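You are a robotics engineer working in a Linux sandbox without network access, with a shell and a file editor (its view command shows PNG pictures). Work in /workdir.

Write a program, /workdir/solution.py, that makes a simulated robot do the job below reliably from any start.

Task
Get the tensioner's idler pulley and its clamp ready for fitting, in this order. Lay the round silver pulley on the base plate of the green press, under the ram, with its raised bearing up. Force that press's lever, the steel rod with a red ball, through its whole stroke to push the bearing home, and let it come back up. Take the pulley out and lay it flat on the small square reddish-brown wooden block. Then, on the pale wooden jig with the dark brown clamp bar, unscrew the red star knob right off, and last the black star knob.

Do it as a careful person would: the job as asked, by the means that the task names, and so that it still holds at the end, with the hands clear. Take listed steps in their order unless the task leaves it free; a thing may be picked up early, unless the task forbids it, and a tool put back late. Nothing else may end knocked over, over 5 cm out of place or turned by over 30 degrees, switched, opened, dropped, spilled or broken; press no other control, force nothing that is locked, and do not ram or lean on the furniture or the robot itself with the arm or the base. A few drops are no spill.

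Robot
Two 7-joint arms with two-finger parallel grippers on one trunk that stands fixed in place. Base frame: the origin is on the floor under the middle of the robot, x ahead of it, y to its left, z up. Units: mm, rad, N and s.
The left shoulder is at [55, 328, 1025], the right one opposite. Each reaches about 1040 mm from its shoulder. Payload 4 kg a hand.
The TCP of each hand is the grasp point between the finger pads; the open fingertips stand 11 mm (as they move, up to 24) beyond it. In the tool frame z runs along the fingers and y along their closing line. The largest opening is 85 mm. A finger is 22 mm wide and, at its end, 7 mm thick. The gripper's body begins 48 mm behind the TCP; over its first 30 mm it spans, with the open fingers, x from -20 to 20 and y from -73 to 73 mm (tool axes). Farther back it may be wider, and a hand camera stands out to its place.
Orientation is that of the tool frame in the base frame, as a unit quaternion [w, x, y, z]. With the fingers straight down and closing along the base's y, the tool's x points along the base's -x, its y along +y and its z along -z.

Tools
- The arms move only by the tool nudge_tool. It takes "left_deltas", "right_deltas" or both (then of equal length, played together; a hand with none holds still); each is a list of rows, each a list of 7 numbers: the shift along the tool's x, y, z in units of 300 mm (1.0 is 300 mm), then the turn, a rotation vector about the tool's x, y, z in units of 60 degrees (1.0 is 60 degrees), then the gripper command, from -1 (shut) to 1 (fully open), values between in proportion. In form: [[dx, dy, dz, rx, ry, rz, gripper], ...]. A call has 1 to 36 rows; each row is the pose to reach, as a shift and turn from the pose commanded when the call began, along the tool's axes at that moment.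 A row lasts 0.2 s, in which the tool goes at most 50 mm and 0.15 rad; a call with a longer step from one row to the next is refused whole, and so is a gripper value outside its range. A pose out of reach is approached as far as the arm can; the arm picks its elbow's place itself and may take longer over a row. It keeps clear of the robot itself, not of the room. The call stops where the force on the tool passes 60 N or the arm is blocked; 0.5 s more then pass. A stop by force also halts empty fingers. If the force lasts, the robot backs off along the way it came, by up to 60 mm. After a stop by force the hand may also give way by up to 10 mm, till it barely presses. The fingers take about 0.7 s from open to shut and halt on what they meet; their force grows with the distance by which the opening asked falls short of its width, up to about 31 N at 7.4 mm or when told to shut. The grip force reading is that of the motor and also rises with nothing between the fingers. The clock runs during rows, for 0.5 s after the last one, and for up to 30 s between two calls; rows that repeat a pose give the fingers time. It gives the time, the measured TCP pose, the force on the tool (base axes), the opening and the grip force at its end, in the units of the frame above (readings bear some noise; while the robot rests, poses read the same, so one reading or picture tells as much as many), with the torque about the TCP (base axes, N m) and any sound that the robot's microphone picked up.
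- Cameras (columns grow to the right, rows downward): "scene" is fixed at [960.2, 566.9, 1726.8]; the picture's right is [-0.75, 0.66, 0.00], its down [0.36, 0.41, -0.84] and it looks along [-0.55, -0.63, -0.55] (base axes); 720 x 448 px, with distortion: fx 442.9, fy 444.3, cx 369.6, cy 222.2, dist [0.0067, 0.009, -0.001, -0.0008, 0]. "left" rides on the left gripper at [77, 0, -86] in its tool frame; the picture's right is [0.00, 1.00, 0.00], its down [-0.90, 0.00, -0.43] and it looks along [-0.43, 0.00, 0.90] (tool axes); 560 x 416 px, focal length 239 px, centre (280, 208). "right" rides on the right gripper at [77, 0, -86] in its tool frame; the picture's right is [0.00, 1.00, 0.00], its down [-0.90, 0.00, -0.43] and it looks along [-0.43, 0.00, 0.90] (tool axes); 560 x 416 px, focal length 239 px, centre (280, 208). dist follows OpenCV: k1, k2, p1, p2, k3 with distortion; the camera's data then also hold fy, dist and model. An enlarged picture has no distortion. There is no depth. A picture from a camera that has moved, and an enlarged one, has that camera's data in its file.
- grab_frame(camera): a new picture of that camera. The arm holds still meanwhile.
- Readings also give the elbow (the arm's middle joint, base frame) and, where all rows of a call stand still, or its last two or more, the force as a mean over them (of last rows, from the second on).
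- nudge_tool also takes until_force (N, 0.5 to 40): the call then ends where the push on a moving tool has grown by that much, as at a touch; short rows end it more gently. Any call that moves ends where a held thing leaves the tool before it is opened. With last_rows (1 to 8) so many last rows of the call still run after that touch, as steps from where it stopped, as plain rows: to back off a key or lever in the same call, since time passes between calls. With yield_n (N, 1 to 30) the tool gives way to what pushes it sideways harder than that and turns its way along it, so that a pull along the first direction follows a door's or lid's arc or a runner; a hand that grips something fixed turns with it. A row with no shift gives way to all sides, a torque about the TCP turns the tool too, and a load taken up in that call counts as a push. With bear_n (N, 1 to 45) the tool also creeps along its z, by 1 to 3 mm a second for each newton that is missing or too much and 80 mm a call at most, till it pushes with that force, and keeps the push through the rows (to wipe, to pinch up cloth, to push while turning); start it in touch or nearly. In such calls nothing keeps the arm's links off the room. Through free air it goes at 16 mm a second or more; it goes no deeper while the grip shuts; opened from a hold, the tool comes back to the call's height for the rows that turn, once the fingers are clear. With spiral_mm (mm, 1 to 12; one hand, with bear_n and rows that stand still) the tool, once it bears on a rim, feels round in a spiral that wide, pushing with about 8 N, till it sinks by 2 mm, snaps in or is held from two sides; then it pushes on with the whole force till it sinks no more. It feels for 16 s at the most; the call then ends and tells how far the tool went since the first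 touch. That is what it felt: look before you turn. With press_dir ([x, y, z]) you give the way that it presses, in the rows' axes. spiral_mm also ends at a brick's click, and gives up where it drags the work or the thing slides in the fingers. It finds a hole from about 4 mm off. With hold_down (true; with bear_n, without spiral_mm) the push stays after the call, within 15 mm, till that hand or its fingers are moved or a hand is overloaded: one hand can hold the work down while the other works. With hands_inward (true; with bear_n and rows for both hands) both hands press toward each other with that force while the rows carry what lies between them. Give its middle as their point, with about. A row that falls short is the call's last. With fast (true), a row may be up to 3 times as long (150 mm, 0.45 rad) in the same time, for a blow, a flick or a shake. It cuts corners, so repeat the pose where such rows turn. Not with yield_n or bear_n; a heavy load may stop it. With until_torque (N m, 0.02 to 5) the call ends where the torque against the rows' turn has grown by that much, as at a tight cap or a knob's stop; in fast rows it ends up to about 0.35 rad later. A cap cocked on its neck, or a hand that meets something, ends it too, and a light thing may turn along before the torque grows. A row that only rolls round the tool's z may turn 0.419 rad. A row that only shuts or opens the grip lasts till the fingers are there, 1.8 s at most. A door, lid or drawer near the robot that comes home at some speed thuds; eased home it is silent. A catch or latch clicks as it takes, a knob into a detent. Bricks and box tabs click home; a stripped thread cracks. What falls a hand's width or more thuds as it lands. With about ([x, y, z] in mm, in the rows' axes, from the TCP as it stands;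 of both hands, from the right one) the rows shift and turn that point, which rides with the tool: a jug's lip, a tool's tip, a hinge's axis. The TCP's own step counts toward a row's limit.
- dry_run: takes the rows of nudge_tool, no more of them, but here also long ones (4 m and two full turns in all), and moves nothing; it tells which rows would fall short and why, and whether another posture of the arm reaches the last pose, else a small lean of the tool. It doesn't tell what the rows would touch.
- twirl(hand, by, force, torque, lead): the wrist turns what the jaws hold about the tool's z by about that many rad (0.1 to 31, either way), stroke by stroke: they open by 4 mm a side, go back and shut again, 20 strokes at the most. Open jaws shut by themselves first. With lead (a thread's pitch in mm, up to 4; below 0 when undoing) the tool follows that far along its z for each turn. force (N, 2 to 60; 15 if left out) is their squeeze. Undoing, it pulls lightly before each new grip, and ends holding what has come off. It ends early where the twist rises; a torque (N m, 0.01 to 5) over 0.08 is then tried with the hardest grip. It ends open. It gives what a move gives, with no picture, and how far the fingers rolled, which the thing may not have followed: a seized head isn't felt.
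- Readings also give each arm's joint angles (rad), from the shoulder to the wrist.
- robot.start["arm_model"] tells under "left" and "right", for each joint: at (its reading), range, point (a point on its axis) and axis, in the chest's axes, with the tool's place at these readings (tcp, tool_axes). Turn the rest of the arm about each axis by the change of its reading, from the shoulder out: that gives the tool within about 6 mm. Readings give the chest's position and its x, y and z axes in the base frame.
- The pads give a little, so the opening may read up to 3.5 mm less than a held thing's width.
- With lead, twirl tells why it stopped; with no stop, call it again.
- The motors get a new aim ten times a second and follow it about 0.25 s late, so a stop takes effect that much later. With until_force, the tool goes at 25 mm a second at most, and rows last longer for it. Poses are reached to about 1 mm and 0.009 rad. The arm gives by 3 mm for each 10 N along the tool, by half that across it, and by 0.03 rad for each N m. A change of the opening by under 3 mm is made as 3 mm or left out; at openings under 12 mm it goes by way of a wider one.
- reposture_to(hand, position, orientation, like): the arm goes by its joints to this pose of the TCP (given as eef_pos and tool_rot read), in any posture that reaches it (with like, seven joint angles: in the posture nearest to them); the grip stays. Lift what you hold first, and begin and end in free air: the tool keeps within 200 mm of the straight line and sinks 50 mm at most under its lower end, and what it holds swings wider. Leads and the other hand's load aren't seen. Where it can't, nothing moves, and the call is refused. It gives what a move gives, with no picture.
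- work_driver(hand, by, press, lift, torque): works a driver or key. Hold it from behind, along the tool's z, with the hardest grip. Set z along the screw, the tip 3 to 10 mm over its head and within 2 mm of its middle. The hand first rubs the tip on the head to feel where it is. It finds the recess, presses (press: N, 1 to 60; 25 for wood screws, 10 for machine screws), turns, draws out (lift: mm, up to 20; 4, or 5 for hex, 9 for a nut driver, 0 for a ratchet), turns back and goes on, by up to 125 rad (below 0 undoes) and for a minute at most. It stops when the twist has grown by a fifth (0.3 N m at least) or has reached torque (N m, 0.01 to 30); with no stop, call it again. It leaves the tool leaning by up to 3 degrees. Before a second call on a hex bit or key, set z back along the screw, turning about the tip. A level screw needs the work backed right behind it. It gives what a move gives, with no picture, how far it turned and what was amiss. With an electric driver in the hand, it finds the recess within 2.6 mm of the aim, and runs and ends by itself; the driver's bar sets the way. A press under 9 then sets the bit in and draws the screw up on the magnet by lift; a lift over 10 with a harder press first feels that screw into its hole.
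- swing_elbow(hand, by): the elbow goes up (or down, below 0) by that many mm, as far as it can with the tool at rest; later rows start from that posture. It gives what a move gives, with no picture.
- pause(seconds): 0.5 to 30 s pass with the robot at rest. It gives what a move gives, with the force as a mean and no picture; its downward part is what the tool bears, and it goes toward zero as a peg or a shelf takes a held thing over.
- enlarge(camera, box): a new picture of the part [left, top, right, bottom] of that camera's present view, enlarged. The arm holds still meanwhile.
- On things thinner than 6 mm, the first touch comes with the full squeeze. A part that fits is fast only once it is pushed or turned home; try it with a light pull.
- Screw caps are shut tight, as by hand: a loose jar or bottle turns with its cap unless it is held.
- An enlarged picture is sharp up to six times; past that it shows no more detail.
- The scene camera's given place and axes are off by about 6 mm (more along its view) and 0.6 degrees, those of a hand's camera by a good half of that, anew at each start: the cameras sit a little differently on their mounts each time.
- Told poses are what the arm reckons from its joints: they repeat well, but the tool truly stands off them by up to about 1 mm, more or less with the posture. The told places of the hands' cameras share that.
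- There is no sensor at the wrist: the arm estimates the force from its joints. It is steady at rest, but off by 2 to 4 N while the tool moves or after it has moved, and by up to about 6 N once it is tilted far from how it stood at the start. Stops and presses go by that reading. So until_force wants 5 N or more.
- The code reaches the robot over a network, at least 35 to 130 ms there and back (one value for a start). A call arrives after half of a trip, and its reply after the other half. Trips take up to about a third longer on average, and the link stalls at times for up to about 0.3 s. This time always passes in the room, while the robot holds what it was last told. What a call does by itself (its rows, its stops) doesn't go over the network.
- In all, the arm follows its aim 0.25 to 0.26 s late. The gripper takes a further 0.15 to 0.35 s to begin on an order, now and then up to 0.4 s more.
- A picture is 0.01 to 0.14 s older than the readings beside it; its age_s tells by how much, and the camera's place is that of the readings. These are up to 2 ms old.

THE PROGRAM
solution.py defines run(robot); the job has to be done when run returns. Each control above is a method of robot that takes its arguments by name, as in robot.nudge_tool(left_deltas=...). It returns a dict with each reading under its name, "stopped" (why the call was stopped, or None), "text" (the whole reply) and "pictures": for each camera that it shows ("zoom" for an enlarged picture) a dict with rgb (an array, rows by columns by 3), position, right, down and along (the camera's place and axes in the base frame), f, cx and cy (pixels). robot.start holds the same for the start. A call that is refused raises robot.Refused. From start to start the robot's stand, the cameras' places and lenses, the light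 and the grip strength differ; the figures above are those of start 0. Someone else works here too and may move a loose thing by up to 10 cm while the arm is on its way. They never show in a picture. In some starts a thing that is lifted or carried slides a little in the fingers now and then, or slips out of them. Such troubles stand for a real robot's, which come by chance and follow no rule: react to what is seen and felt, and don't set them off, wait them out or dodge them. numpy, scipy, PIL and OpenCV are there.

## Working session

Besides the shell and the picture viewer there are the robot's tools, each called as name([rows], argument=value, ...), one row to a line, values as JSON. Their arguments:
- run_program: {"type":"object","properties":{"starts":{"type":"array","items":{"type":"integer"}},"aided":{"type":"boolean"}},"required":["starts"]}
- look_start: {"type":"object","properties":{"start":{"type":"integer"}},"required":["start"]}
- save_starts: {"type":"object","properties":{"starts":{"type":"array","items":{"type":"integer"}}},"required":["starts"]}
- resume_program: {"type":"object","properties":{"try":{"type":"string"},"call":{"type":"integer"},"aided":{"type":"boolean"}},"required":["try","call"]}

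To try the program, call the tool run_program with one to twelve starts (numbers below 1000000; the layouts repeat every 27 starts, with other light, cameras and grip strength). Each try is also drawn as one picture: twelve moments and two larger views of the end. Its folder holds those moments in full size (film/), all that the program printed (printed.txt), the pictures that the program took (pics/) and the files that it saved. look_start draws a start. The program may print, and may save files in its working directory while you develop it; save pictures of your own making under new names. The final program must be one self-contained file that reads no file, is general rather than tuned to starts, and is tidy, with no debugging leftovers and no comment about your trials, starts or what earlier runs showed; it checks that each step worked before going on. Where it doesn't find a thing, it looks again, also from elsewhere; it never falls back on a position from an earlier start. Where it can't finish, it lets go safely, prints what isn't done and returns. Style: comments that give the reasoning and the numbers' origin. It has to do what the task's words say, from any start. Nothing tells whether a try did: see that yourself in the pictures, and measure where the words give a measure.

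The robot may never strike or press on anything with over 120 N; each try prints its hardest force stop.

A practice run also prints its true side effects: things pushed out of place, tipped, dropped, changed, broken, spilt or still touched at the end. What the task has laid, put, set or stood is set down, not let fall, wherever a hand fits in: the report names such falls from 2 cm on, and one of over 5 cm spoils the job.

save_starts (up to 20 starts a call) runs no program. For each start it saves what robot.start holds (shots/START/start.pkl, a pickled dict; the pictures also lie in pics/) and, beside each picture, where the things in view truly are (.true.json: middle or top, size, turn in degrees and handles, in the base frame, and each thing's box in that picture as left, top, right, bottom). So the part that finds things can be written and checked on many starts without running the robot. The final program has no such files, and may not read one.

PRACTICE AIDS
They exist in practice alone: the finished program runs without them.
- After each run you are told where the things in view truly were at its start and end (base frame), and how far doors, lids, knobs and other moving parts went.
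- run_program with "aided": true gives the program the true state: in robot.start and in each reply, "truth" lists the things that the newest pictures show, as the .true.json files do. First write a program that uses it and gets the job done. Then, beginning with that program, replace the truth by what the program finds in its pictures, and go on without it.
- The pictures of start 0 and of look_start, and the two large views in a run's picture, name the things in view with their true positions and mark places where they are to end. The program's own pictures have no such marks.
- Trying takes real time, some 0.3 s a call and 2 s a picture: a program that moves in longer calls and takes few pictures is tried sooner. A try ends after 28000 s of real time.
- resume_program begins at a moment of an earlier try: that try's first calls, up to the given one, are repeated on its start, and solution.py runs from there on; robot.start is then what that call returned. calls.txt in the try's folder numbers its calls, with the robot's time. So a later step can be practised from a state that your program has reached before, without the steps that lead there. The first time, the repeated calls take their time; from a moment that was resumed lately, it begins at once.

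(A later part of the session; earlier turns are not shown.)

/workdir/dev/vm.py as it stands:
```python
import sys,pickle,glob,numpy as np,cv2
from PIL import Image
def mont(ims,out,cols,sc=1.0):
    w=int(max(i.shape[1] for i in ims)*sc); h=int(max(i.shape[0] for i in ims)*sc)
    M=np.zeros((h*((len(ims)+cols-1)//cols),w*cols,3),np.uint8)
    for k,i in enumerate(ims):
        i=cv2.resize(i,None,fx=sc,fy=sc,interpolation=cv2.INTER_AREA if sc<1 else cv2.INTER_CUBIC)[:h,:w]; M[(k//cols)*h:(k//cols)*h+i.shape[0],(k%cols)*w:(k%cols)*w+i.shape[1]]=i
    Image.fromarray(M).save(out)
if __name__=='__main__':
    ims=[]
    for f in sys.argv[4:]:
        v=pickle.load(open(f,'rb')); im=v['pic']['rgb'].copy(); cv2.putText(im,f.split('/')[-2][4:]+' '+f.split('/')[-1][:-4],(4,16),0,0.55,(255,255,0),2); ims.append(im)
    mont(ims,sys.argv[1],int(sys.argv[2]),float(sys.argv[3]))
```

```bash
cd /workdir && sed -n 1,330p src/c_job.py
```

```text
# ---------------------------------------------------------------- the job

LIFT = 18.0  # the pulley is carried this high over what it crosses, since it may slide 12 mm down in the fingers


def pulley_grasp(pulley, azimuth, dip):
    """The pose that takes a pulley by its rim, the pads' lowest corners 2 mm over its underside."""
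    d = np.radians(dip)
    height = 2 + fingertip(2 * PULLEY_RADIUS) * np.sin(d) + 11 * np.cos(d)
    return pulley.at(0, 0, height), pulley.axes @ slant(azimuth, dip)


def rim_exit(place, axes):
    """From a grasp, back till the fingers are past the rim's widest part, then up to where all of it is seen."""
    ahead = heading(facing(axes))
    up = np.cross(axes[:, 1], ahead)
    return [(place - 25 * ahead + 6 * up, axes), (place - 70 * ahead + 40 * up, axes)]


def carried(thing, place, axes):
    """A round thing as spheres in the frame of the tool that holds it."""
    spheres = []
    for part, azimuth in product(thing.parts, range(0, 360, 30)):
        radius = min(part.corner, (part.z[1] - part.z[0]) / 2)
        centre = thing.at(*(heading(azimuth) * (part.corner - radius) + UP * np.mean(part.z)))
        spheres.append([*((centre - place) @ axes), radius])
    return np.array(spheres)


def around(value, reach, step):
    """The value, then values ever farther to both sides of it."""
    return [value + k * step for k in sorted(range(-reach // step, reach // step + 1), key=abs)]


class Job:
    def __init__(self, robot):
        self.robot, self.reading = robot, robot.start
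        self.left, self.right = Arm(self, "left", 1), Arm(self, "right", -1)
        self.things = {}
        self.knobs_on = list(KNOB_AT)
        self.slip = None  # where the pulley last left the hand other than flat
        for arm in (self.left, self.right):
            self.view(arm, robot.start["pictures"][arm.name])

    def other(self, arm):
        return self.right if arm is self.left else self.left

    def obstacles(self, arm, without=None):
        return [thing for name, thing in self.things.items() if name != without] + [self.other(arm)]

    @property
    def press(self):
        return self.things["press"]

    @property
    def inward(self):
        """The azimuth that leads in under the ram from the press's open side."""
        return self.press.yaw - 90

    def park(self, arm):
        """High on the arm's own side, out of the other's way and in a fresh posture, with the camera on the press."""
        pose = np.array([480.0, 430.0 * arm.side, BENCH + 260]), slant(-60 * arm.side, 35)
        if arm.place[2] < BENCH + 220 or arm.side * arm.place[1] < 330:
            with suppress(OutOfReach):
                arm.go(*pose)
        if arm.place[2] < BENCH + 180:  # the wrist is hemmed in by the trunk; pointing down frees it
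            with suppress(OutOfReach):
                arm.go(np.r_[arm.place[:2], pose[0][2]], slant(facing(arm.axes), 75))
        if arm.place[2] < BENCH + 180:
            raise Trouble(f"the {arm.name} hand cannot rise from the work")
        arm.reposture(*pose)

    def let_go(self):
        """Set down what a hand holds, open a little, draw back along the fingers and park."""
        for arm in (self.left, self.right):
            with suppress(Trouble, self.robot.Refused):
                if arm.load is not None:
                    arm.put_down()
            with suppress(Trouble, self.robot.Refused):
                if arm.gap > 10:
                    arm.grip(min(arm.gap + 20, OPEN))
                arm.feel(arm.place - 60 * arm.axes[:, 2], 15)
        for arm in (self.left, self.right):
            with suppress(Trouble, self.robot.Refused):
                self.park(arm)
                arm.grip(OPEN)
        if "pulley" in self.things:
            self.find(self.look(self.left), "pulley")

    # ---- looking

    def view(self, arm, picture):
        """A hand camera's picture, corrected for its mount, with both hands and the load masked."""
        view, place, axes = View(picture), arm.place, arm.axes
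        if arm.mount_quality < 0.85 and arm.gap > OPEN - 0.5:
            error, quality = mount_error(view, place, axes)
            if quality > max(arm.mount_quality, 0.55):
                arm.mount, arm.mount_quality = error, quality
        view.eye, view.axes = view.eye + axes @ arm.mount[:3], turn(axes @ arm.mount[3:]) @ view.axes
        view.hide_own_hand(place, axes, arm.gap)
        if arm.load is not None:
            view.hide_spheres(place, axes, arm.load, 6)
        other = self.other(arm)
        spheres = other.spheres()
        for low, high in ((-30, 30), (-100, -15), (-200, -80)):
            view.hide_spheres(other.place, other.axes, spheres[(spheres[:, 2] > low) & (spheres[:, 2] < high)], 2)
        return view

    def look(self, arm):
        return self.view(arm, self.robot.grab_frame(camera=arm.name)["pictures"][arm.name])

    def find(self, view, name, wide=False):
        """A thing in a view, or None. It is sought within 150 mm of where it was seen last, or else more widely."""
        last = self.things.get(name)
        if last is not None and not wide:
            centre, radius = last.origin, 150
        elif name == "press":
            centre, radius = (650, 0), 500  # all that both hands reach
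        else:
            centre, radius = self.press.at(-150, 70, 0), 350  # the work lies between the press and the robot
        if name == "pulley":
            supports = [self.things[support] for support in ("press", "block", "jig", "vise") if support in self.things]
            thing = find_pulley(view, centre, radius, supports)
            if thing is None and self.slip is not None:
                thing = find_upright(view, self.slip, supports)
        else:
            # The press and the vise are bolted down about square to the robot; the block repeats every 90 degrees.
            parts, yaws = {"press": (PRESS, range(-60, 61, 30)), "vise": (VISE, range(-60, 61, 30)),
                           "block": (BLOCK, range(0, 90, 30)),
                           "jig": (jig_parts(self.knobs_on), range(0, 360, 20))}[name]
            thing, quality = find_outline(view, parts, centre, radius, yaws)
            if quality < (0.55 if name in ("press", "block") else 0.4):
                return None
        if thing is not None:
            self.things[name] = thing
        return thing

    def seek(self, arm, name):
        """Find a thing from where the hand is, else from a little farther back, else from high on several sides."""
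        thing = self.find(self.look(arm), name)
        if thing is not None:
            return thing
        target = self.things[name].origin if name in self.things else np.array([560.0, 0.0, BENCH])
        vantages = [(arm.place - 50 * heading(facing(arm.axes)) + 60 * UP, arm.axes)]
        vantages += [(target - 220 * heading(-arm.side * azimuth) + 240 * UP, slant(-arm.side * azimuth, 45))
                     for azimuth in (90, 60, 115, 35)]
        for k, pose in enumerate(vantages):
            if clearance(self.obstacles(arm), *pose, arm.spheres())[0] > 15 and arm.joints.posture(*pose) is not None:
                with suppress(OutOfReach):
                    arm.go(*pose)
                thing = self.find(self.look(arm), name, wide=k > 0)
                if thing is not None:
                    return thing
        raise Trouble(f"the {name} is not to be seen")

    def survey(self):
        """Find the press, then everything round it, then the press from close by, since all else hangs on it."""
        arm = self.left
        self.park(arm)
        scene = View(self.robot.grab_frame(camera="scene")["pictures"]["scene"])
        if not (self.find(self.look(arm), "press") or self.find(scene, "press")):
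            self.seek(arm, "press")
        self.things["lever"] = Thing(LEVER, self.press.origin, self.press.yaw)
        arm.go(self.press.at(-210, 340, 200), slant(self.inward, 35))
        view = self.look(arm)
        self.find(view, "press")
        for name in ("vise", "block", "jig", "pulley"):
            if not (self.find(view, name) or self.find(scene, name)) and name != "vise":
                self.seek(arm, name)
        for offset in (-25, 25, -70):
            arm.go(self.press.at(offset, 130, 100), slant(self.inward + 10, 20))
            press, quality = fit_outline(self.look(arm), self.press, 2.0)
            if quality > 0.7:
                self.things.update(press=press, lever=Thing(LEVER, press.origin, press.yaw))
                return
        raise Trouble("the press's outline is not plain from close by")

    # ---- the pulley

    def rim_pose(self, pulley, dip, needed):
        """A pose for the left hand round a pulley, with room to come and go and the joints at ease; or None."""
        arm, spheres, best = self.left, hand_spheres(OPEN), None
        things = self.obstacles(arm, without="pulley")
        for azimuth in around(self.inward + 10, 90, 10):
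            place, axes = pulley_grasp(pulley, azimuth, dip)
            if heading(facing(axes)) @ pulley.axes[:, 2] > 0.5:  # it leans away, and would be in the palm's way
                continue
            places, turns = trace([(place, axes), *rim_exit(place, axes)], 10.0)
            # The fingertips skim what the pulley lies on, so their room to the sides is taken 10 mm higher.
            room = min(clearance(things, places, turns, spheres[spheres[:, 2] < -15]).min(),
                       clearance(things, places + 10 * UP, turns, spheres).min(),
                       clearance(things, places, turns, spheres).min() + 6)
            postures = [arm.joints.posture(p, axes) for p in places[[0, -1]]] if room > needed else [None]
            if all(angles is not None for angles in postures):
                score = min(room, 8) + 20 * min(0.5, *map(arm.joints.spare, postures))
                if best is None or score > best[0] + 1:
                    best = score, place, axes
                if score > 16:
                    break
        return best and best[1:]

    def plan_hop(self, goals):
        """A grasp, the first goal that it allows, or else an open spot on the bench, and the release there; or None.

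        The hand fits under the press's head only if it dips 20 degrees, while a hemmed-in pulley needs more.
        It wants 4 mm of room, but a pulley wedged in a corner is taken with none.
        """
        pulley, things = self.things["pulley"], self.obstacles(self.left, without="pulley")
        spots = [self.press.at(x, y, 0) for x, y in ((-140, 0), (0, 150), (-30, 230))]
        spots = [spot for spot in spots if min(thing.distance(spot + 10 * UP) for thing in things) > PULLEY_RADIUS + 20]
        for needed in (4, -1):
            grasps = {dip: self.rim_pose(pulley, dip, needed) for dip in (20, 30, 40, 55, 70, 85)}
            for goal, (dip, grasp) in product([*goals, *spots], grasps.items()):
                release = grasp and self.rim_pose(Thing(PULLEY, goal), dip, 4)
                if release:
                    return grasp, goal, release
        return None

    def ease_down(self):
        """With shut fingers, tip an upright pulley onto its back, or push a leaning one down its slope off its prop.

        Upright, it tips after 20 mm of push near its top. Leaning on the plate, it comes off after 35 mm.
        """
        arm, pulley = self.left, self.things["pulley"]
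        middle, normal = pulley.at(0, 0, PULLEY_THICK / 2), pulley.axes[:, 2]
        away, things = heading(azimuth_of(normal)), self.obstacles(arm, without="pulley")
        if normal[2] < 0.5:
            way = np.linspace(middle + 30 * UP + 35 * away, middle + 30 * UP - 25 * away, 6)
        else:
            uphill = UP * (away @ normal) - away * normal[2]
            way = np.linspace(middle + 56 * uphill, np.r_[(middle + 12 * away)[:2], BENCH + 30], 6)
        arm.grip(SHUT)

        def room(axes):
            places = way - 19 * axes[:, 2]  # the fingers push with their last 10 mm
            return min(clearance(things, places, [axes] * len(way), arm.spheres()).min(),
                       clearance([pulley], places[0], axes, arm.spheres())[0], 4)

        axes = max((slant(azimuth, dip) for azimuth in around(self.inward + 10, 40, 20) for dip in (40, 25, 55, 70)),
                   key=room)
        if normal[2] > 0.99 or room(axes) < -2:
            raise Trouble("the hand has no room round the pulley")
        arm.go(way[0] - 19 * axes[:, 2], axes)
        arm.feel(way[-1] - 19 * axes[:, 2])
        arm.feel(arm.place - 70 * axes[:, 2] + 15 * UP)
        arm.grip(OPEN)
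        self.seek(arm, "pulley")

    def take_pulley(self, goals):
        """Grip the pulley where a look from close by has just shown it; the goal and release that this grip allows."""
        arm = self.left
        for _ in range(8):
            expected = self.things["pulley"]
            plan = self.plan_hop(goals) if expected.axes[2, 2] > 0.5 else None
            if plan is None:
                self.ease_down()
                continue
            (place, axes), goal, release = plan
            hover = rim_exit(place, axes)[1]
            arm.go(*hover)
            pulley = self.seek(arm, "pulley")
            if pulley.off(expected) > 8 or arm.miss(*hover) > 60:
                continue
            place = place + pulley.origin - expected.origin
            arm.follow([hover, rim_exit(place, axes)[0]])
            if not arm.feel(place):
                arm.grip(SHUT)
                if 68 < arm.gap < 83:  # the rim, less what the pads give
                    arm.load = carried(self.things.pop("pulley"), arm.place, arm.axes)
                    return goal, release
                arm.grip(OPEN)
            arm.follow(rim_exit(arm.place, axes))
            self.seek(arm, "pulley")
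        raise Trouble("the pulley could not be gripped")

    def hop(self, goals):
        """Move the pulley once and look where it lies afterwards; False if it was not set down but slipped."""
        arm, laid = self.left, False
        goal, (place, axes) = self.take_pulley(goals)
        try:
            arm.follow([(arm.place + LIFT * UP, arm.axes)])
            arm.go(place + LIFT * UP, axes)
            laid = arm.lower(place)
            if not laid:
                arm.put_down()
            arm.grip(OPEN)
        except Dropped:
            self.slip = arm.place
            arm.grip(OPEN)
            arm.feel(arm.place + 10 * UP)
        finally:
            self.things["pulley"] = Thing(PULLEY, np.r_[arm.place[:2], goal[2]])
        arm.follow(rim_exit(arm.place, arm.axes))
        self.seek(arm, "pulley")
        return laid

    def turn_over(self):
        """Roll an upside-down pulley over and rest it on its edge, from where it settles with the bearing up.

        It is taken from the plate at a dip of 20 degrees. Rolled over, the hand must dip 42 to keep its camera off
        the bench, which leaves the pulley 62 degrees steep; it would stay on its rim only beyond 74.
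        """
        arm = self.left
        self.take_pulley([self.press.at(0, 0, PLATE_TOP)])
        wrist = arm.wrist
        try:
            with suppress(Dropped):
                arm.follow([(arm.place + 8 * UP, arm.axes)])
                arm.go(self.press.at(0, 170, 85), slant(self.inward + 10, 42))
                arm.roll(-np.pi)
                arm.put_down()
        finally:
            self.things["pulley"], self.slip = Thing(PULLEY, np.r_[arm.place[:2], BENCH]), arm.place
        arm.grip(OPEN)
        arm.feel(arm.place - 100 * arm.axes[:, 2])
        arm.roll_to(wrist)
        self.seek(arm, "pulley")

    def lies_at(self, goal, tolerance):
        return self.things["pulley"].off(Thing(PULLEY, goal)) < tolerance

    def press_bearing(self):
        """The ram is 24 mm wide and the bearing 28, so 4 mm off centre the ram still bears on it squarely."""
        arm, anvil = self.left, self.press.at(0, 0, PLATE_TOP)
        for _ in range(10):
            if self.things["pulley"].origin[2] > anvil[2] + BEARING_RISE / 2:  # it stands on its bearing
                self.turn_over()
            elif self.hop([anvil, self.press.at(0, 44, PLATE_TOP)]) and self.lies_at(anvil, 4):
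```

```bash
cd /workdir && sed -n 331,600p src/c_job.py
```

```text
                break
        else:
            raise Trouble("the pulley does not come to lie under the ram")
        self.park(arm)
        self.work_lever()
        arm.go(*rim_exit(*pulley_grasp(self.things["pulley"], self.inward + 10, 20))[1])
        view = self.look(arm)
        pulley = self.find(view, "pulley")
        if pulley is None or not bearing_home(view, pulley):
            raise Trouble("the bearing is not seen to be home")

    def lay_on_block(self):
        arm = self.left
        for _ in range(6):
            # The block is looked at only while the pulley covers none of it.
            block = self.things["block"]
            if apart(self.things["pulley"].origin, block.origin) > 80:
                arm.go(block.origin - 90 * heading(self.inward) + 90 * UP, slant(self.inward, 30))
                block = self.seek(arm, "block")
            top = block.at(0, 0, BLOCK_TOP)
            if self.hop([top]) and self.lies_at(top, 8):
                self.park(arm)
                return
        raise Trouble("the pulley does not come to lie on the block")

    # ---- the lever

    def swing(self, start, end, step, pressing=True):
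        """Lead the ball along its arc. A pressing hand lags, so its rows count from where it was sent."""
        angles = np.linspace(start, end, int(np.ceil(abs(end - start) / step)) + 1)[1:]
        poses = [lever_pose(self.press, angle) for angle in (*angles, end)]
        return self.right.play(poses, lever_pose(self.press, start) if pressing else None)

    def pull_lever(self):
        """Pull the held lever to its stop and lead it back; the angle that it reached.

        The ram meets the bearing at about 77 degrees and the stop is at 109. The arm gives under the load, so the
        stop shows as a hand that no longer follows. It then lags 5 to 7 degrees, which is a push of about 40 N.
        """
        arm, sent = self.right, 75.0
        stopped = self.swing(0, sent, 3)
        reached = lever_angle(self.press, arm.place)
        while not stopped and sent < 122:
            step = 7 if sent < 105 else 2
            stopped = self.swing(sent, sent + step, 1.5)
            sent += step
            before, reached = reached, lever_angle(self.press, arm.place)
            if reached - before < 0.3 * step and sent - reached > 5:
                break
        self.swing(reached if stopped else sent, 1, 3, pressing=not stopped)
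        return reached

    def work_lever(self):
        arm, (ball, axes) = self.right, lever_pose(self.press, 0)
        before = ball - 80 * axes[:, 2], axes
        self.park(arm)
        arm.go(*before)
        if not lever_up(self.look(arm), self.press):
            raise Trouble("the lever's ball is not where it rests")
        arm.follow([(ball, axes)])
        arm.grip(SHUT)
        if abs(arm.gap - 2 * BALL_RADIUS) > 5:
            raise Trouble("the lever's ball is not in the hand")
        # From where the left hand is parked, the pulley's face reads 0.7 as steel and the bare plate 0.
        view = self.look(self.left)
        if view.mean(view.maps["steel"], self.things["pulley"].origin + FACE) < 0.3:
            raise Trouble("the pulley is no longer under the ram")
        reached = self.pull_lever()
        arm.grip(OPEN)
        arm.follow([before])
        returned = lever_up(self.look(arm), self.press)
        self.park(arm)
        if reached < 104 or not returned:
            raise Trouble(f"the lever went {reached:.0f} degrees and is {'up' if returned else 'not up'} again")

    # ---- the knobs

    def hold_pose(self, arm, jig, end):
        """Shut fingertips on a corner of the jig's base at one end, clear of the hand that turns at the other."""
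        spheres, best = hand_spheres(SHUT), None
        turner = Thing([disc(65, (60, 110)), disc(100, (110, 450))], jig.at(-45 * end, 0, 0))
        things = [*self.obstacles(arm), turner]
        for corner, azimuth, dip in product((-1, 1), around(jig.yaw + 90 + 90 * end, 70, 10), (35, 45)):
            axes = slant(azimuth, dip)
            place = jig.at(70 * end, 27 * corner, JIG_TOP) - axes @ [-11, 0, fingertip(SHUT)]
            room = min(clearance(things, [place + UP * h for h in (25, 50)], [axes] * 2, spheres).min(),
                       clearance(things, place, axes, spheres[spheres[:, 2] < -20])[0], 20)
            angles = arm.joints.posture(place, axes) if room > 8 and (best is None or room + 28 > best[0]) else None
            if angles is not None:
                score = room + 40 * min(arm.joints.spare(angles), 0.7)
                if best is None or score > best[0]:
                    best = score, place, axes
        if best is None:
            raise Trouble("there is no room to hold the jig")
        return best[1:]

    def hold_jig(self, arm, end):
        """The jig lies loose and would turn with a tight knob, so one hand presses it down with 40 N."""
        for _ in range(4):
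            expected = self.things["jig"]
            place, axes = self.hold_pose(arm, expected, end)
            arm.order = SHUT
            arm.go(place + 50 * UP, axes)
            jig = self.seek(arm, "jig")
            if jig.off(expected) > 12:
                continue
            place = place + jig.at(70 * end, 0, 0) - expected.at(70 * end, 0, 0)
            arm.go(place + 50 * UP, axes)
            arm.follow([(place + 12 * UP, axes)])
            if arm.lower(place) and abs(arm.place[2] - place[2]) < 6:
                arm.play([(arm.place, arm.axes)] * 6, bear_n=40, hold_down=True, press_dir=(-UP @ axes).tolist())
                return
            arm.follow([(place + 50 * UP, axes)])
        raise Trouble("the jig could not be held")

    def sight_knob(self, arm, colour, azimuth):
        """Look down on a knob: the place of its top, and the azimuth of one of its lobes."""
        star = [disc(9, (0, 12), colour), disc(LOBE_RADIUS, (12, KNOB_TALL), colour, facets=LOBES)]
        for _ in range(4):
            expected = self.things["jig"].at(KNOB_AT[colour], 0, KNOB_TOP)
            arm.go(expected + 45 * UP, slant(azimuth, 90))
            view = self.look(arm)
            knob = (self.find(view, "jig") or self.seek(arm, "jig")).at(KNOB_AT[colour], 0, KNOB_TOP)
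            seen, quality = find_outline(view, star, knob, 15, (0, 17, 34), BENCH + BAR_TOP)
            if apart(knob, expected) < 10 and quality > 0.5:
                return knob, seen.yaw + 180
        raise Trouble(f"the {colour} knob is not plain from above")

    def straddle(self, arm, place, axes):
        """Lower the open fingers round a knob, till the TCP is just over its top."""
        arm.go(place + 26 * UP, axes)
        if arm.feel(place + UP):
            raise Trouble("the fingers came down on a knob")

    def wrench(self, arm, knob, azimuth, offset):
        """Grip a knob, its axis by an offset toward the camera, and lead it 37 degrees round while pushing it on."""
        def pose(angle, behind):
            return knob - behind * heading(azimuth + angle), slant(azimuth + angle, 90)

        self.straddle(arm, *pose(0, offset))
        arm.grip(SHUT)
        arm.play([pose(angle, 0.65 * offset) for angle in np.linspace(3.7, 37, 10)], pose(0, offset))
        arm.grip(KNOB_OPENING)
        arm.follow([(arm.place + 26 * UP, arm.axes)])

    def loosen(self, arm, colour):
        """Turn a tight knob till its lobes are seen to have gone 30 degrees; its torque is then 0.3 N m at most.

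        It needs up to 0.75 N m, and a light grip round its middle slips at 0.55. Gripped 8 to 12 mm off its middle,
        with the closing line 26 degrees short of a lobe, a pad's edge drives that lobe like a pawl, with up to 1 N m.
        That pushes the jig along the tool's x, which is therefore turned toward the hand that holds it.
        """
        holder, pitch = self.other(arm), 360 / LOBES
        knob = self.things["jig"].at(KNOB_AT[colour], 0, KNOB_TOP)
        toward = azimuth_of(holder.place + fingertip(SHUT) * holder.axes[:, 2] - knob)
        knob, lobe = self.sight_knob(arm, colour, toward)
        offsets, turned = [0, 10.5, 9, 12, 10.5], 0.0
        while turned < 30:
            if not offsets:
                raise Trouble(f"the {colour} knob is too tight for the grip")
            before = lobe - self.things["jig"].yaw
            self.wrench(arm, knob, toward + (lobe + 90 - 26 - toward + pitch / 2) % pitch - pitch / 2, offsets[0])
            knob, lobe = self.sight_knob(arm, colour, toward)
            gain = (lobe - self.things["jig"].yaw - before + 7) % pitch - 7
            turned += gain
            if gain < 8:
                offsets.pop(0)
        return knob

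    def twirl_off(self, arm, knob, wrist):
        """Undo a knob till it lifts off. The thread is M8, 1.25 mm a turn, and lets go after about six turns.

        Gripping the knob's flats walks the hand aside and the wrist round, so both are set back every 5 rad.
        """
        for _ in range(16):
            stopped = arm.call("twirl", hand=arm.name, by=-5.0, force=40, lead=-1.25)
            if arm.gap < 1.4 * KNOB_RADIUS:
                raise Dropped("the knob is no longer between the fingers")
            if "come off" in (stopped or ""):
                arm.order = SHUT
                arm.load = carried(Thing(knob_parts(None), arm.place - KNOB_TALL * UP), arm.place, arm.axes)
                if not arm.feel(arm.place + 14 * UP, 12):
                    return
            arm.grip(KNOB_OPENING)
            arm.roll_to(wrist)
            arm.play([(knob + 2 * UP, slant(facing(arm.axes), 90))] * 2)
        raise Trouble("the knob does not come off")

    def stand_knob(self, arm, colour):
        """Stand the held knob on the bench beside the jig; by choice toward the press, away from the bench's edge."""
        jig, axes, hand = self.things["jig"], slant(facing(arm.axes), 90), hand_spheres(KNOB_OPENING)
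        spots = [jig.at(KNOB_AT[colour] * along, 90 * side, 0) for along in (1, 0, -1) for side in (-1, 1)]
        spots.sort(key=lambda spot: spot[0] < jig.origin[0])
        spot = max(spots, key=lambda spot: min(clearance(self.obstacles(arm), spot + 33 * UP, axes, hand)[0], 10))
        arm.go(spot + (KNOB_TALL + 15) * UP, axes)
        arm.put_down()
        self.things[colour] = Thing(knob_parts(colour), spot)

    def note_knobs(self, knobs_on):
        jig, self.knobs_on = self.things["jig"], knobs_on
        self.things["jig"] = Thing(jig_parts(knobs_on), jig.origin, jig.yaw)

    def unscrew(self, colour):
        """The hand on the knob's side turns it from above; the other holds the jig's far end."""
        if colour not in self.knobs_on:
            return
        jig, others = self.things["jig"], [other for other in self.knobs_on if other != colour]
        knob = jig.at(KNOB_AT[colour], 0, KNOB_TOP)
        turner = self.left if knob[1] > jig.origin[1] else self.right
        # The wrist is at mid-range when the hand faces away from the shoulder; a stroke spans about 100 degrees.
        holder, azimuth = self.other(turner), azimuth_of(knob - turner.joints.points[1]) - 50
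        turner.reposture(np.array([450.0, knob[1] + 260 * turner.side, BENCH + 240]), slant(azimuth, 75))
        self.hold_jig(holder, -np.sign(KNOB_AT[colour]))
        turner.order = KNOB_OPENING
        knob = self.loosen(turner, colour)
        self.straddle(turner, knob, slant(azimuth, 90))
        wrist = turner.wrist
        with suppress(Dropped):
            self.twirl_off(turner, knob, wrist)
            self.note_knobs(others)
            turner.roll_to(wrist)
            self.stand_knob(turner, colour)
        turner.grip(KNOB_OPENING)
        turner.follow([(np.r_[turner.place[:2], knob[2] + 60], turner.axes)])
        turner.roll_to(wrist)
        holder.follow([(holder.place + 40 * UP, holder.axes)])
        self.park(holder)
        # A knob that slipped may sit on its stud again, or lie where the next hand wants to go.
        turner.go(knob + 60 * UP, slant(azimuth, 90))
        view = self.look(turner)
        self.note_knobs(others)
        jig = self.find(view, "jig") or self.things["jig"]
        if any(view.mean(view.maps[colour], jig.at(x, 0, KNOB_TOP) + ring(10, 4, 16)) > 0.6 for x in KNOB_AT.values()):
            self.note_knobs([colour, *others])
            self.find(view, "jig")
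            raise Trouble(f"the {colour} knob is still on its stud")
        seen, quality = find_outline(view, knob_parts(colour), knob, 150, [0])
        if quality > 0.4:
            self.things[colour] = seen
        self.park(turner)


def run(robot):
    job = Job(robot)
    steps = [("finding the things", job.survey),
             ("pressing the bearing home", job.press_bearing),
             ("laying the pulley on the block", job.lay_on_block),
             ("unscrewing the red knob", lambda: job.unscrew("red")),
             ("unscrewing the black knob", lambda: job.unscrew("black"))]
    for k, (name, step) in enumerate(steps):
        for _ in range(3):
            try:
                step()
                break
            except (Trouble, robot.Refused) as trouble:
                print(f"{name}: {trouble}")
                job.let_go()
        else:
            print("Not done:", ", ".join(name for name, _ in steps[k:]))
            return
    print("Done.")
```

```bash
cd /workdir && for f in dev/wrap.py dev/drop.py dev/lg.sh dev/sv.py dev/t13.py dev/t17.py dev/data.py dev/ed.py; do echo "=== $f"; cat $f; done; ls dev; nproc
```

```text
=== dev/wrap.py


# ======== dev wrapper
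import pickle, time, traceback
np.set_printoptions(precision=1, suppress=True, linewidth=200)
LOGF = open('log.txt', 'w')
def L(*a): print(*a, file=LOGF, flush=True)
class W: T = {}; n = 0; job = None; knobs = []; last = None
def note(truth):
    for t in truth or []:
        if t['name'] == 'star knob': continue
        old = W.T.get(t['name'])
        if old and t['name'] in ('idler pulley', 'cherry foot block', 'clamping jig', 'pulley bearing') and (np.abs(np.subtract(old['centre'], t['centre'])).max() > 1.5 or abs(old.get('tilt', 0) - t.get('tilt', 0)) > 1) and t['name'] != 'pulley bearing':
            L('   TRUE', t['name'], t['centre'], t['yaw'], t.get('tilt'))
        W.T[t['name']] = t
    W.knobs = [(t['centre'], t.get('tilt')) for t in truth or [] if t['name'] == 'star knob']
_call = Arm.call
def call(arm, control, **a):
    try: return _call(arm, control, **a)
    except arm.job.robot.Refused as e: L('REFUSED', control, e); raise
    finally:
        r = arm.job.reading
        txt = [l[:110] for l in r['text'].split('\n') if not l.startswith(('right_', 'left_', 'chest', 'time', 'stops so', 'left joints', 'right joints', 'truth', 'strokes'))]
        fr = [f.name for f in traceback.extract_stack()[:-1] if f.name not in ('call', 'play', 'run', '<module>', '<lambda>')][-3:]
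        L('%.0f' % r['time_s'], arm.name[0], '>'.join(fr), len(a.get(arm.name + '_deltas', [])), arm.place.round().astype(int), 'F', arm.read('wrist_force').round().astype(int), 'g%.0f' % arm.gap, 'q', arm.read('joint angles'), txt or '')
Arm.call = call
def look(job, arm):
    r = job.robot.grab_frame(camera=arm.name); note(r.get('truth')); W.n += 1
    v = job.view(arm, r['pictures'][arm.name]); o = job.other(arm)
    pickle.dump(dict(pic=r['pictures'][arm.name], cam=arm.name, truth=r.get('truth'), place=arm.place, axes=arm.axes, gap=arm.gap, held=arm.load is not None, all=dict(W.T), knobs=list(job.knobs_on), mount=arm.mount, free=v.free.astype(np.uint8), things={k: (t.origin, t.yaw, t.tilt) for k, t in job.things.items()}), open('v%03d.pkl' % W.n, 'wb'))
    L('   look', W.n, arm.name, 'mount q %.2f' % arm.mount_quality, W.knobs if abs(arm.axes[2, 2]) > 0.99 else '')
    return v
Job.look = look
def true_of(name):
    k = {'pulley': 'idler pulley', 'block': 'cherry foot block', 'jig': 'clamping jig'}.get(name)
    if k in W.T: t = W.T[k]; return np.array([*t['centre'][:2], t['foot_top_z'][0]]), t['yaw']
    if name in ('press', 'vise') and 'arbor press anvil' in W.T: return np.array(W.T['arbor press anvil']['top']) + ([0, 0, -40] if name == 'press' else [-340, -68, -40]), 0
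    return np.full(3, np.nan), 0
_find = Job.find
def find(job, view, name, wide=False):
    t = _find(job, view, name, wide); p, y = true_of(name)
    L('   find', name, 'LOST' if t is None else 'err %s yaw %.0f tilt %s' % (t.origin - p, 0 if name == 'pulley' else (t.yaw - y + 45) % 90 - 45, np.degrees(t.tilt)), np.ravel(pulley_marks(view, np.r_[t.origin, t.tilt][None], 1.2)).round(2).tolist() if t and name == 'pulley' and 0 else '')
    return t
Job.find = find
_fit = fit_outline
def fit_outline(view, guess, step):
    t, q = _fit(view, guess, step)
    if step != 8.0: L('   fit', t.origin, '%.1f q %.2f' % (t.yaw, q))
    return t, q
_fo = find_outline
def find_outline(*a, **k):
    t, q = _fo(*a, **k); L('   outline q %.2f' % q); return t, q
_hop = Job.plan_hop
def plan_hop(job, goals):
    if not (pl := _hop(job, goals)): return L('   no plan')
    g, goal, r = pl; L('   plan az %.0f dip %.0f ->' % (facing(g[1]), np.degrees(np.arcsin(-g[1][2, 2]))), goal - job.press.origin, 'az %.0f' % facing(r[1])); return g, goal, r
Job.plan_hop = plan_hop
_lower = Arm.lower
def lower(arm, place):
    if arm.load is not None and arm.gap > 60:
        note(arm.job.robot.grab_frame(camera='left').get('truth')); t = W.T['idler pulley']; L('   HELD', np.array(t['centre']) - arm.place, t.get('tilt'))
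    return _lower(arm, place)
Arm.lower = lower
_run = run
def run(robot):
    note(robot.start.get('truth'))
    try: _run(robot)
    except Exception: print(traceback.format_exc()[-500:])
=== dev/drop.py

KEYS = {np.float64(960.2): 0, np.float64(648.6): 1, np.float64(940.1): 2, np.float64(749.6): 3, np.float64(1004.9): 4, np.float64(737.0): 5, np.float64(715.7): 6, np.float64(1190.1): 7, np.float64(737.2): 8, np.float64(1228.9): 9, np.float64(1047.1): 10, np.float64(1213.3): 11, np.float64(853.6): 12, np.float64(950.9): 13, np.float64(740.5): 14, np.float64(685.4): 15, np.float64(805.2): 16, np.float64(596.7): 17, np.float64(530.4): 18, np.float64(952.3): 19, np.float64(1009.7): 20, np.float64(1020.5): 21, np.float64(715.4): 22, np.float64(679.4): 23, np.float64(536.8): 24, np.float64(812.0): 25, np.float64(714.4): 26, np.float64(1258.8): 27, np.float64(941.9): 28, np.float64(763.7): 29, np.float64(751.2): 30, np.float64(898.5): 31, np.float64(882.8): 32, np.float64(747.8): 33, np.float64(811.3): 34, np.float64(900.2): 35, np.float64(482.4): 36, np.float64(672.9): 37, np.float64(971.5): 38, np.float64(883.7): 39}
# staged drops: start -> (which carry, place in the press frame of the pulley's foot)
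PLAN = {9: (1, (-20, 84, 50)), 3: (1, (-80, 30, 58)), 4: (1, (-82, 20, 58)), 5: (1, (-10, 88, 58)), 6: (1, (-78, 44, 58)), 10: 'stud'}
_go = Arm.go; W.carry = 0; W.done = False
def fake(arm):
    load = arm.load; arm.grip(min(arm.gap + 15, OPEN)); W.done = True; L('STAGED DROP'); raise Dropped('staged')
def go(arm, place, axes):
    if arm.load is not None and not W.done:
        if arm.gap > 60 and isinstance(W.plan, tuple):
            W.carry += 1
            if W.carry == W.plan[0]:
                _go(arm, arm.job.press.at(*W.plan[1]) + 18 * UP, axes); fake(arm)
        elif W.plan == 'stud': arm.feel(np.r_[arm.job.things['jig'].at(-45, 0, 0)[:2], arm.place[2]]); arm.lower(arm.place - 12 * UP); fake(arm)
        elif W.plan == 'bar': _go(arm, arm.place + [22, 0, 0], arm.axes); fake(arm)
    return _go(arm, place, axes)
Arm.go = go
_run2 = run
def run(robot):
    W.plan = PLAN.get(KEYS.get(round(robot.start['pictures']['scene']['position'][0], 1)))
    if isinstance(W.plan, tuple): Job.unscrew = Job.lay_on_block = lambda *a: None; Job.work_lever = lambda j: j.left.grip(OPEN); globals()['bearing_home'] = lambda *a: True
    elif W.plan:
        Job.press_bearing = Job.lay_on_block = lambda job: job.park(job.left); u = Job.unscrew; Job.unscrew = lambda j, c: c == 'red' and u(j, c)
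    _run2(robot)
=== dev/lg.sh
#!/bin/sh
# lg.sh run start lines
sed -n '/STAGED\|left the tool/,$p' runs/$1_start$2/log.txt | grep -v 'look\|outline\|>follow \|>grip ' | head -${3:-20} | sed 's/ q \[[^]]*\]//; s/stopped in row.*as was asked.*/TOUCH/' | cut -c1-120
=== dev/sv.py
import sys,pickle,numpy as np,cv2
sys.path.insert(0,'dev')
from vm import mont
ims=[]
for f in sys.argv[2:]:
    r,s,n=f.split(':'); v=pickle.load(open('runs/%03d_start%s/v%03d.pkl'%(int(r),s,int(n)),'rb')); im=(v['pic']['rgb']*(0.55+0.45*v['free'][...,None])).astype(np.uint8); cv2.putText(im,f,(4,16),0,0.55,(255,255,0),2); ims.append(im)
mont(ims,'pics/m0.png',min(3,len(ims)),float(sys.argv[1]))
=== dev/t13.py
exec(open('dev/lv.py').read().split("if __name__")[0]); import time,os
from multiprocessing import Pool
cv2.setNumThreads(1)
def one(f):
    p=f.split('/'); a=int(p[1][:3]),p[1].split('start')[1],int(p[2][1:4]); v=pickle.load(open(f,'rb'))
    if 'free' not in v or v['cam']!='left' or v['held'] or not v['truth'] or 'arbor press anvil' not in v['all']: return
    v,V=lv(*a); T=true_things(v); t=v['all'].get('idler pulley')
    if t is None or len(T)<5: return
    t0=time.time(); seen=any(x['name']=='idler pulley' for x in v['truth'])
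    p=find_pulley(V,np.array(t['centre'])+[20,20,0],150,[T[k] for k in('press','block','jig','vise')])
    S=[T[k] for k in('press','block','jig','vise')]
    if t['tilt']==90: p=p or find_upright(V,np.array(t['centre'])+[20,20,0],S)
    for c in((-20,70),(-90,20)):
        p2=find_upright(V,T['press'].at(*c,0),S)
        if p2 and apart(p2.origin,t['centre'])>90: print('FP',a,(p2.origin-T['press'].origin).round(),bool(p))
    return a,seen,t.get('tilt'),p and ((p.at(0,0,11)-t['centre']).round(),np.degrees(np.linalg.norm(p.tilt)).round()),time.time()-t0
fs=sorted(f for pat in sys.argv[1:] for f in glob.glob('runs/%s/v*.pkl'%pat))
with Pool(os.cpu_count()) as P: R=[r for r in P.map(one,fs,1) if r]
ok=0
for a,seen,tilt,p,dt in R:
    if (p and np.abs(p[0]).max()<=15 and abs(p[1]-tilt%180)<4) or (not tilt and not p): ok+=1
    else: print(a,seen,tilt,p,'%.1f'%dt)
print(ok,len(R),max(r[-1] for r in R))
=== dev/t17.py
exec(open('dev/lv.py').read().split("if __name__")[0])
ims=[]
for f in sorted(glob.glob('runs/031*/v*.pkl'))+sorted(glob.glob('runs/029_start9/v*.pkl')):
    p=f.split('/'); a=int(p[1][:3]),p[1].split('start')[1],int(p[2][1:4]); v,V=lv(*a); t=v['all']['idler pulley']
    if not(20<t['tilt']<70 or a==(31,'6',24)) or v['held']: continue
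    c=np.array(t['centre']); b=np.array(v['all']['pulley bearing']['centre']); az=azimuth_of(b-c); tl=np.radians(t['tilt'])*np.cross(UP,heading(az))[:2]
    pose=np.r_[c-11*turn([*tl,0])[:,2],tl]
    ch,_=climb(lambda r:pulley_marks(V,pose+r@TUMBLE,1.2)[0],np.zeros(5),1.0,1); pose=pose+ch@TUMBLE
    th=Thing(PULLEY,pose[:3],tilt=pose[3:]); rgb=pixels(V.rgb,V.project(th.origin+FACE@th.axes.T)[None])[0].mean(0)
    print(a,t['tilt'],np.ravel(pulley_marks(V,pose[None],1.2)),np.array(chroma(rgb)).round(),'pre %.1f'%V.mean(V.maps['steel'],pose[:3]+FACE[:10]),np.abs(ch).max())
=== dev/data.py
import pickle,glob,sys
exec(open('src/a_core.py').read()); exec(open('src/b_view.py').read())
from PIL import Image
sys.path.insert(0,'dev')
from vm import mont
np.set_printoptions(precision=2,suppress=True,linewidth=200)
def dumps(pat): 
    for f in sorted(glob.glob(pat)): yield f,pickle.load(open(f,'rb'))
def true_things(v):
    T=v['all']; o={}
    A=np.array(T['arbor press anvil']['top'])-40*UP
    o['press']=Thing(PRESS,A); o['vise']=Thing(VISE,A+[-340,-68,0])
    for n,k,p in(('pulley','idler pulley',PULLEY),('block','cherry foot block',BLOCK),('jig','clamping jig',jig_parts(['red','black'] if v.get('knobs') is None else v['knobs']))):
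        if k in T: t=T[k]; o[n]=Thing(p,[*t['centre'][:2],t['foot_top_z'][0]],t['yaw'])
    return o
def start_view(s,cam):
    import json
    d=pickle.load(open(f'shots/{s}/start.pkl','rb'))
    T={}
    for c in('scene','left','right'):
        for t in json.load(open(f'shots/{s}/pics/000_{c}.true.json'))['things']: T[t['name']]=t
    v=dict(pic=d['pictures'][cam],cam=cam,all=T,knobs=None,held=False)
    if cam!='scene':
        w,x,y,z=d[cam+'_tool_rot']; v.update(place=np.array(d[cam+'_eef_pos']),axes=Rotation.from_quat([x,y,z,w]).as_matrix(),gap=d[cam+'_finger_gap'])
    return v
_MOUNT={}
def mount(s,cam='left'):
    if (s,cam) not in _MOUNT:
        best=(np.zeros(6),0)
        vs=[v for f,v in dumps(f'runs/*_start{s}/v*.pkl') if v['cam']==cam and v['gap']>84.5 and 'place' in v] if cam=='right' or s>=40 else []
        vs=vs[::-1]+[start_view(s,cam)] if s<40 else vs
        for v in vs:
            r=mount_error(View(v['pic']),v['place'],v['axes'])
            if r[1]>best[1]: best=r
            if best[1]>0.85: break
        _MOUNT[s,cam]=best
    return _MOUNT[s,cam][0]
def cview(v,s,cal=True):
    V=View(v['pic'])
    if v['cam']!='scene':
        R=v['axes']
        if cal: x=mount(s,v['cam']); V.eye=V.eye+R@x[:3]; V.axes=turn(R@x[3:])@V.axes
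        V.hide_own_hand(v['place'],R,np.clip(v['gap'],0,85))
    return V
def start_of(f): return int(f.split('_start')[1].split('/')[0])
=== dev/ed.py
class Ed:
    def __init__(s,f): s.f='/workdir/src/'+f; s.s=open(s.f).read()
    def __call__(s,a,b):
        assert s.s.count(a)==1,(s.s.count(a),a); s.s=s.s.replace(a,b); open(s.f,'w').write(s.s)
    def between(s,a,b,new):
        i=s.s.index(a); j=s.s.index(b,i); s.s=s.s[:i]+new+s.s[j:]; open(s.f,'w').write(s.s)
A,B,C=Ed('a_core.py'),Ed('b_view.py'),Ed('c_job.py')
a_core_old.py
b_truth.py
b_view_old.py
base.py
c_job_old.py
cam.py
colstat.py
cs2.py
cs3.py
cs4.py
cs5.py
data.py
dims.py
drop.py
e1.py
e2.py
e3.py
e4.py
e5.py
e6.py
e7.py
e8.py
e9.py
ed.py
f3.py
f4.py
fing.npz
fing2.py
fingers.py
k_base.py
k_only.py
k_pawl.py
k_survey.py
kin0.py
kin1.py
kin2.py
lg.sh
lv.py
mont.py
ov.py
showmaps.py
sv.py
t1.py
t10.py
t11.py
t12.py
t13.py
t14.py
t15.py
t16.py
t17.py
t2.py
t3.py
t4.py
t5.py
t6.py
t7.py
t7s.py
t8.py
t9.py
t9s.py
t_kin.py
t_plan.py
t_plan2.py
t_plan3.py
vm.py
wrap.py
2
```

```bash
cd /workdir && cat dev/lv.py && time python dev/t17.py | cut -c1-110
```

```text
exec(open('dev/data.py').read())
def lv(r,s,n):
    v=pickle.load(open('runs/%03d_start%s/v%03d.pkl'%(r,s,n),'rb')); V=View(v['pic']); R=v['axes']; x=v['mount']; V.eye=V.eye+R@x[:3]; V.axes=turn(R@x[3:])@V.axes; V.free=v['free'].astype(np.float32); return v,V
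if __name__=='__main__':
  for a in((17,2,11),(17,2,12),(17,7,9),(16,1,9)):
    v,V=lv(*a); P=true_things(v)['pulley'].origin
    g=np.array([[P[0]+x,P[1]+y,P[2],0,0] for x in np.arange(-14,15,1.) for y in np.arange(-14,15,1.)])
    m=np.array(pulley_marks(V,g,1.2)); k=m[0].argmax(); print(a,g[k,:2]-P[:2],m[:,k],V.project(P))
(31, '3', 9) 44 [0.57 0.6  0.35 0.36] [  5.   4. 106.] pre 0.6 1.5
(31, '3', 10) 45 [0.58 0.59 0.37 0.36] [  5.   4. 104.] pre 0.6 3.5
(31, '3', 11) 42 [0.62 0.73 0.35 0.45] [  5.   4. 109.] pre 0.7 2.5
(31, '3', 12) 42 [0.74 0.89 0.37 0.66] [  4.   4. 147.] pre 0.8 1.0
(31, '3', 13) 42 [0.75 0.94 0.68 0.77] [  4.   3. 131.] pre 0.8 1.5
(31, '4', 7) 41 [0.6  0.66 0.21 0.32] [  5.   4. 104.] pre 0.6 2.0
(31, '4', 8) 40 [0.6  0.57 0.13 0.36] [  5.   4. 101.] pre 0.5 2.5
(31, '4', 9) 48 [0.54 0.26 0.   0.5 ] [  6.   6. 103.] pre 0.5 4.0
(31, '4', 10) 48 [0.59 0.24 0.05 0.44] [ 6.  6. 96.] pre 0.4 4.5
(31, '4', 11) 48 [0.57 0.21 0.12 0.38] [ 7.  6. 96.] pre 0.4 4.0
(31, '4', 12) 48 [0.61 0.58 0.33 0.34] [ 5.  5. 92.] pre 0.6 5.5
(31, '4', 13) 46 [0.57 0.43 0.18 0.35] [ 6.  5. 98.] pre 0.5 2.0
(31, '4', 14) 43 [0.6  0.53 0.1  0.42] [ 5.  4. 99.] pre 0.5 3.5
(31, '4', 15) 49 [0.55 0.26 0.   0.48] [  6.   6. 105.] pre 0.6 2.0
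(31, '4', 16) 49 [0.58 0.24 0.03 0.45] [ 6.  6. 97.] pre 0.5 2.5
(31, '6', 6) 46 [0.59 0.48 0.24 0.36] [ 5.  4. 88.] pre 0.6 2.5
(31, '6', 7) 46 [0.61 0.61 0.13 0.4 ] [ 4.  4. 86.] pre 0.5 2.0
(31, '6', 8) 46 [0.58 0.52 0.31 0.37] [ 4.  4. 90.] pre 0.5 4.0
(31, '6', 9) 48 [0.57 0.41 0.17 0.44] [ 5.  5. 88.] pre 0.5 2.5
(31, '6', 10) 48 [0.57 0.45 0.24 0.39] [ 5.  4. 89.] pre 0.5 1.0
(31, '6', 11) 48 [0.57 0.47 0.29 0.37] [ 5.  4. 88.] pre 0.5 2.5
(31, '6', 12) 47 [0.58 0.5  0.29 0.34] [ 4.  4. 89.] pre 0.6 1.5
(31, '6', 13) 48 [0.57 0.45 0.17 0.4 ] [ 5.  4. 89.] pre 0.5 2.5
(31, '6', 14) 49 [0.57 0.43 0.17 0.43] [ 5.  5. 90.] pre 0.5 2.0
(31, '6', 15) 49 [0.64 0.87 0.11 0.37] [  3.   3. 106.] pre 0.7 2.0
(31, '6', 16) 49 [0.75 0.97 0.65 0.68] [  3.   3. 123.] pre 0.8 1.5
(31, '6', 17) 49 [0.75 0.97 1.   0.93] [  4.   3. 123.] pre 0.9 2.0
(31, '6', 18) 49 [0.74 0.86 0.54 0.59] [  3.   3. 111.] pre 0.8 2.5
(31, '6', 24) 0 [0.69 0.61 0.11 0.5 ] [  1.   2. 143.] pre 0.5 2.0
(29, '9', 5) 42 [0.79 1.   0.62 0.99] [ -0.  -1. 185.] pre 1.0 1.5
(29, '9', 6) 42 [0.8  1.   0.82 1.  ] [  1.   0. 172.] pre 1.0 1.0
real	0m2.884s
user	0m2.857s
sys	0m0.106s
```

```bash
cd /workdir && cat dev/t_plan3.py; python dev/sv.py 0.8 31:3:9 31:4:7 31:6:6 31:6:18 31:6:24 31:4:16
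```

```text
exec(open('dev/t_plan.py').read().split("if __name__")[0])
A=(730,-10)
j=mkjob(A); anvil=j.press.at(0,0,40); front=j.press.at(0,44,40); P0=j.things['pulley'].origin.copy(); top=j.things['block'].at(0,0,25)
def put(arm,p,ax,gap=85):
    x,y,z,w=Rotation.from_matrix(ax).as_quat(); j.reading[arm.name+'_eef_pos']=list(p); j.reading[arm.name+'_tool_rot']=[w,x,y,z]; j.reading[arm.name+'_finger_gap']=gap
def trial(pul,goals):
    j.things['pulley']=pul; j.left.load=None; put(j.left,j.press.at(-25,130,100),slant(-80,20))
    try:
        g,goal,r=j.plan_hop(goals); k='G' if apart(goal,goals[0])<1 else 'F' if apart(goal,front)<1 else 's'
        txt='%d/%d%s'%(round(facing(g[1])),round(np.degrees(np.arcsin(-g[1][2,2]))),k)
    except Trouble: return 'NOPLAN'
    try: j.left.route(*rim_exit(*g)[1])
    except Trouble: return txt+' NOWAY1'
    j.left.load=carried(j.things.pop('pulley'),*g); put(j.left,g[0]+10*UP,g[1],77)
    try: way=j.left.route(r[0]+10*UP,r[1])
    except Trouble: return txt+' NOWAY2'
    pl,ax=trace([(g[0]+10*UP,g[1]),*way],10); low=(np.einsum('kij,nj->kni',ax,j.left.load[:,:3])+pl[:,None])[...,2]-j.left.load[:,3]
    return txt+' h%d l%d'%(low.min(1).max()-900,np.linalg.norm(np.diff(pl,axis=0),axis=1).sum())
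if sys.argv[1]=='0':
    for d in((0,0),(-60,80),(-80,60),(-40,60),(0,40),(40,40),(-60,-20),(-60,-80),(40,-80),(0,-100),(40,0)): print(d,trial(Thing(PULLEY,P0+[*d,0]),[anvil,front]),end=' | ')
    print()
    for d in((0,0),(-5,30),(-30,50),(-110,60),(-60,115),(-110,30),(0,115)): print(d,trial(Thing(PULLEY,j.press.at(*d,40 if abs(d[0])<50 and d[1]<70 else 0)),[top]),end=' | ')
else:
    def lean(edge,out,h,t):
        t=np.radians(t); o=heading(out); low=np.array([*edge[:2],900])+o*h/np.tan(t)
        return Thing(PULLEY,low+40*(-o*np.cos(t)+UP*np.sin(t)),tilt=(t*heading(out+90))[:2])
    B=j.things['block']
    for name,edge,out,h in(('plateL0',j.press.at(-63.5,0,0),180,40),('plateL45',j.press.at(-63.5,45,0),180,40),('plateF',j.press.at(-30,70,0),90,40),('blk+x',B.at(35,0,0),0,25),('blk-y',B.at(0,-35,0),-90,25),('blk+y',B.at(0,35,0),90,25),('blk-x',B.at(-35,0,0),180,25)):
        print(name,[(t,trial(lean(edge,out,h,t),[anvil,front] if 'L' in name else [top])) for t in((32,42,55) if h==40 else (20,30,42))])
```

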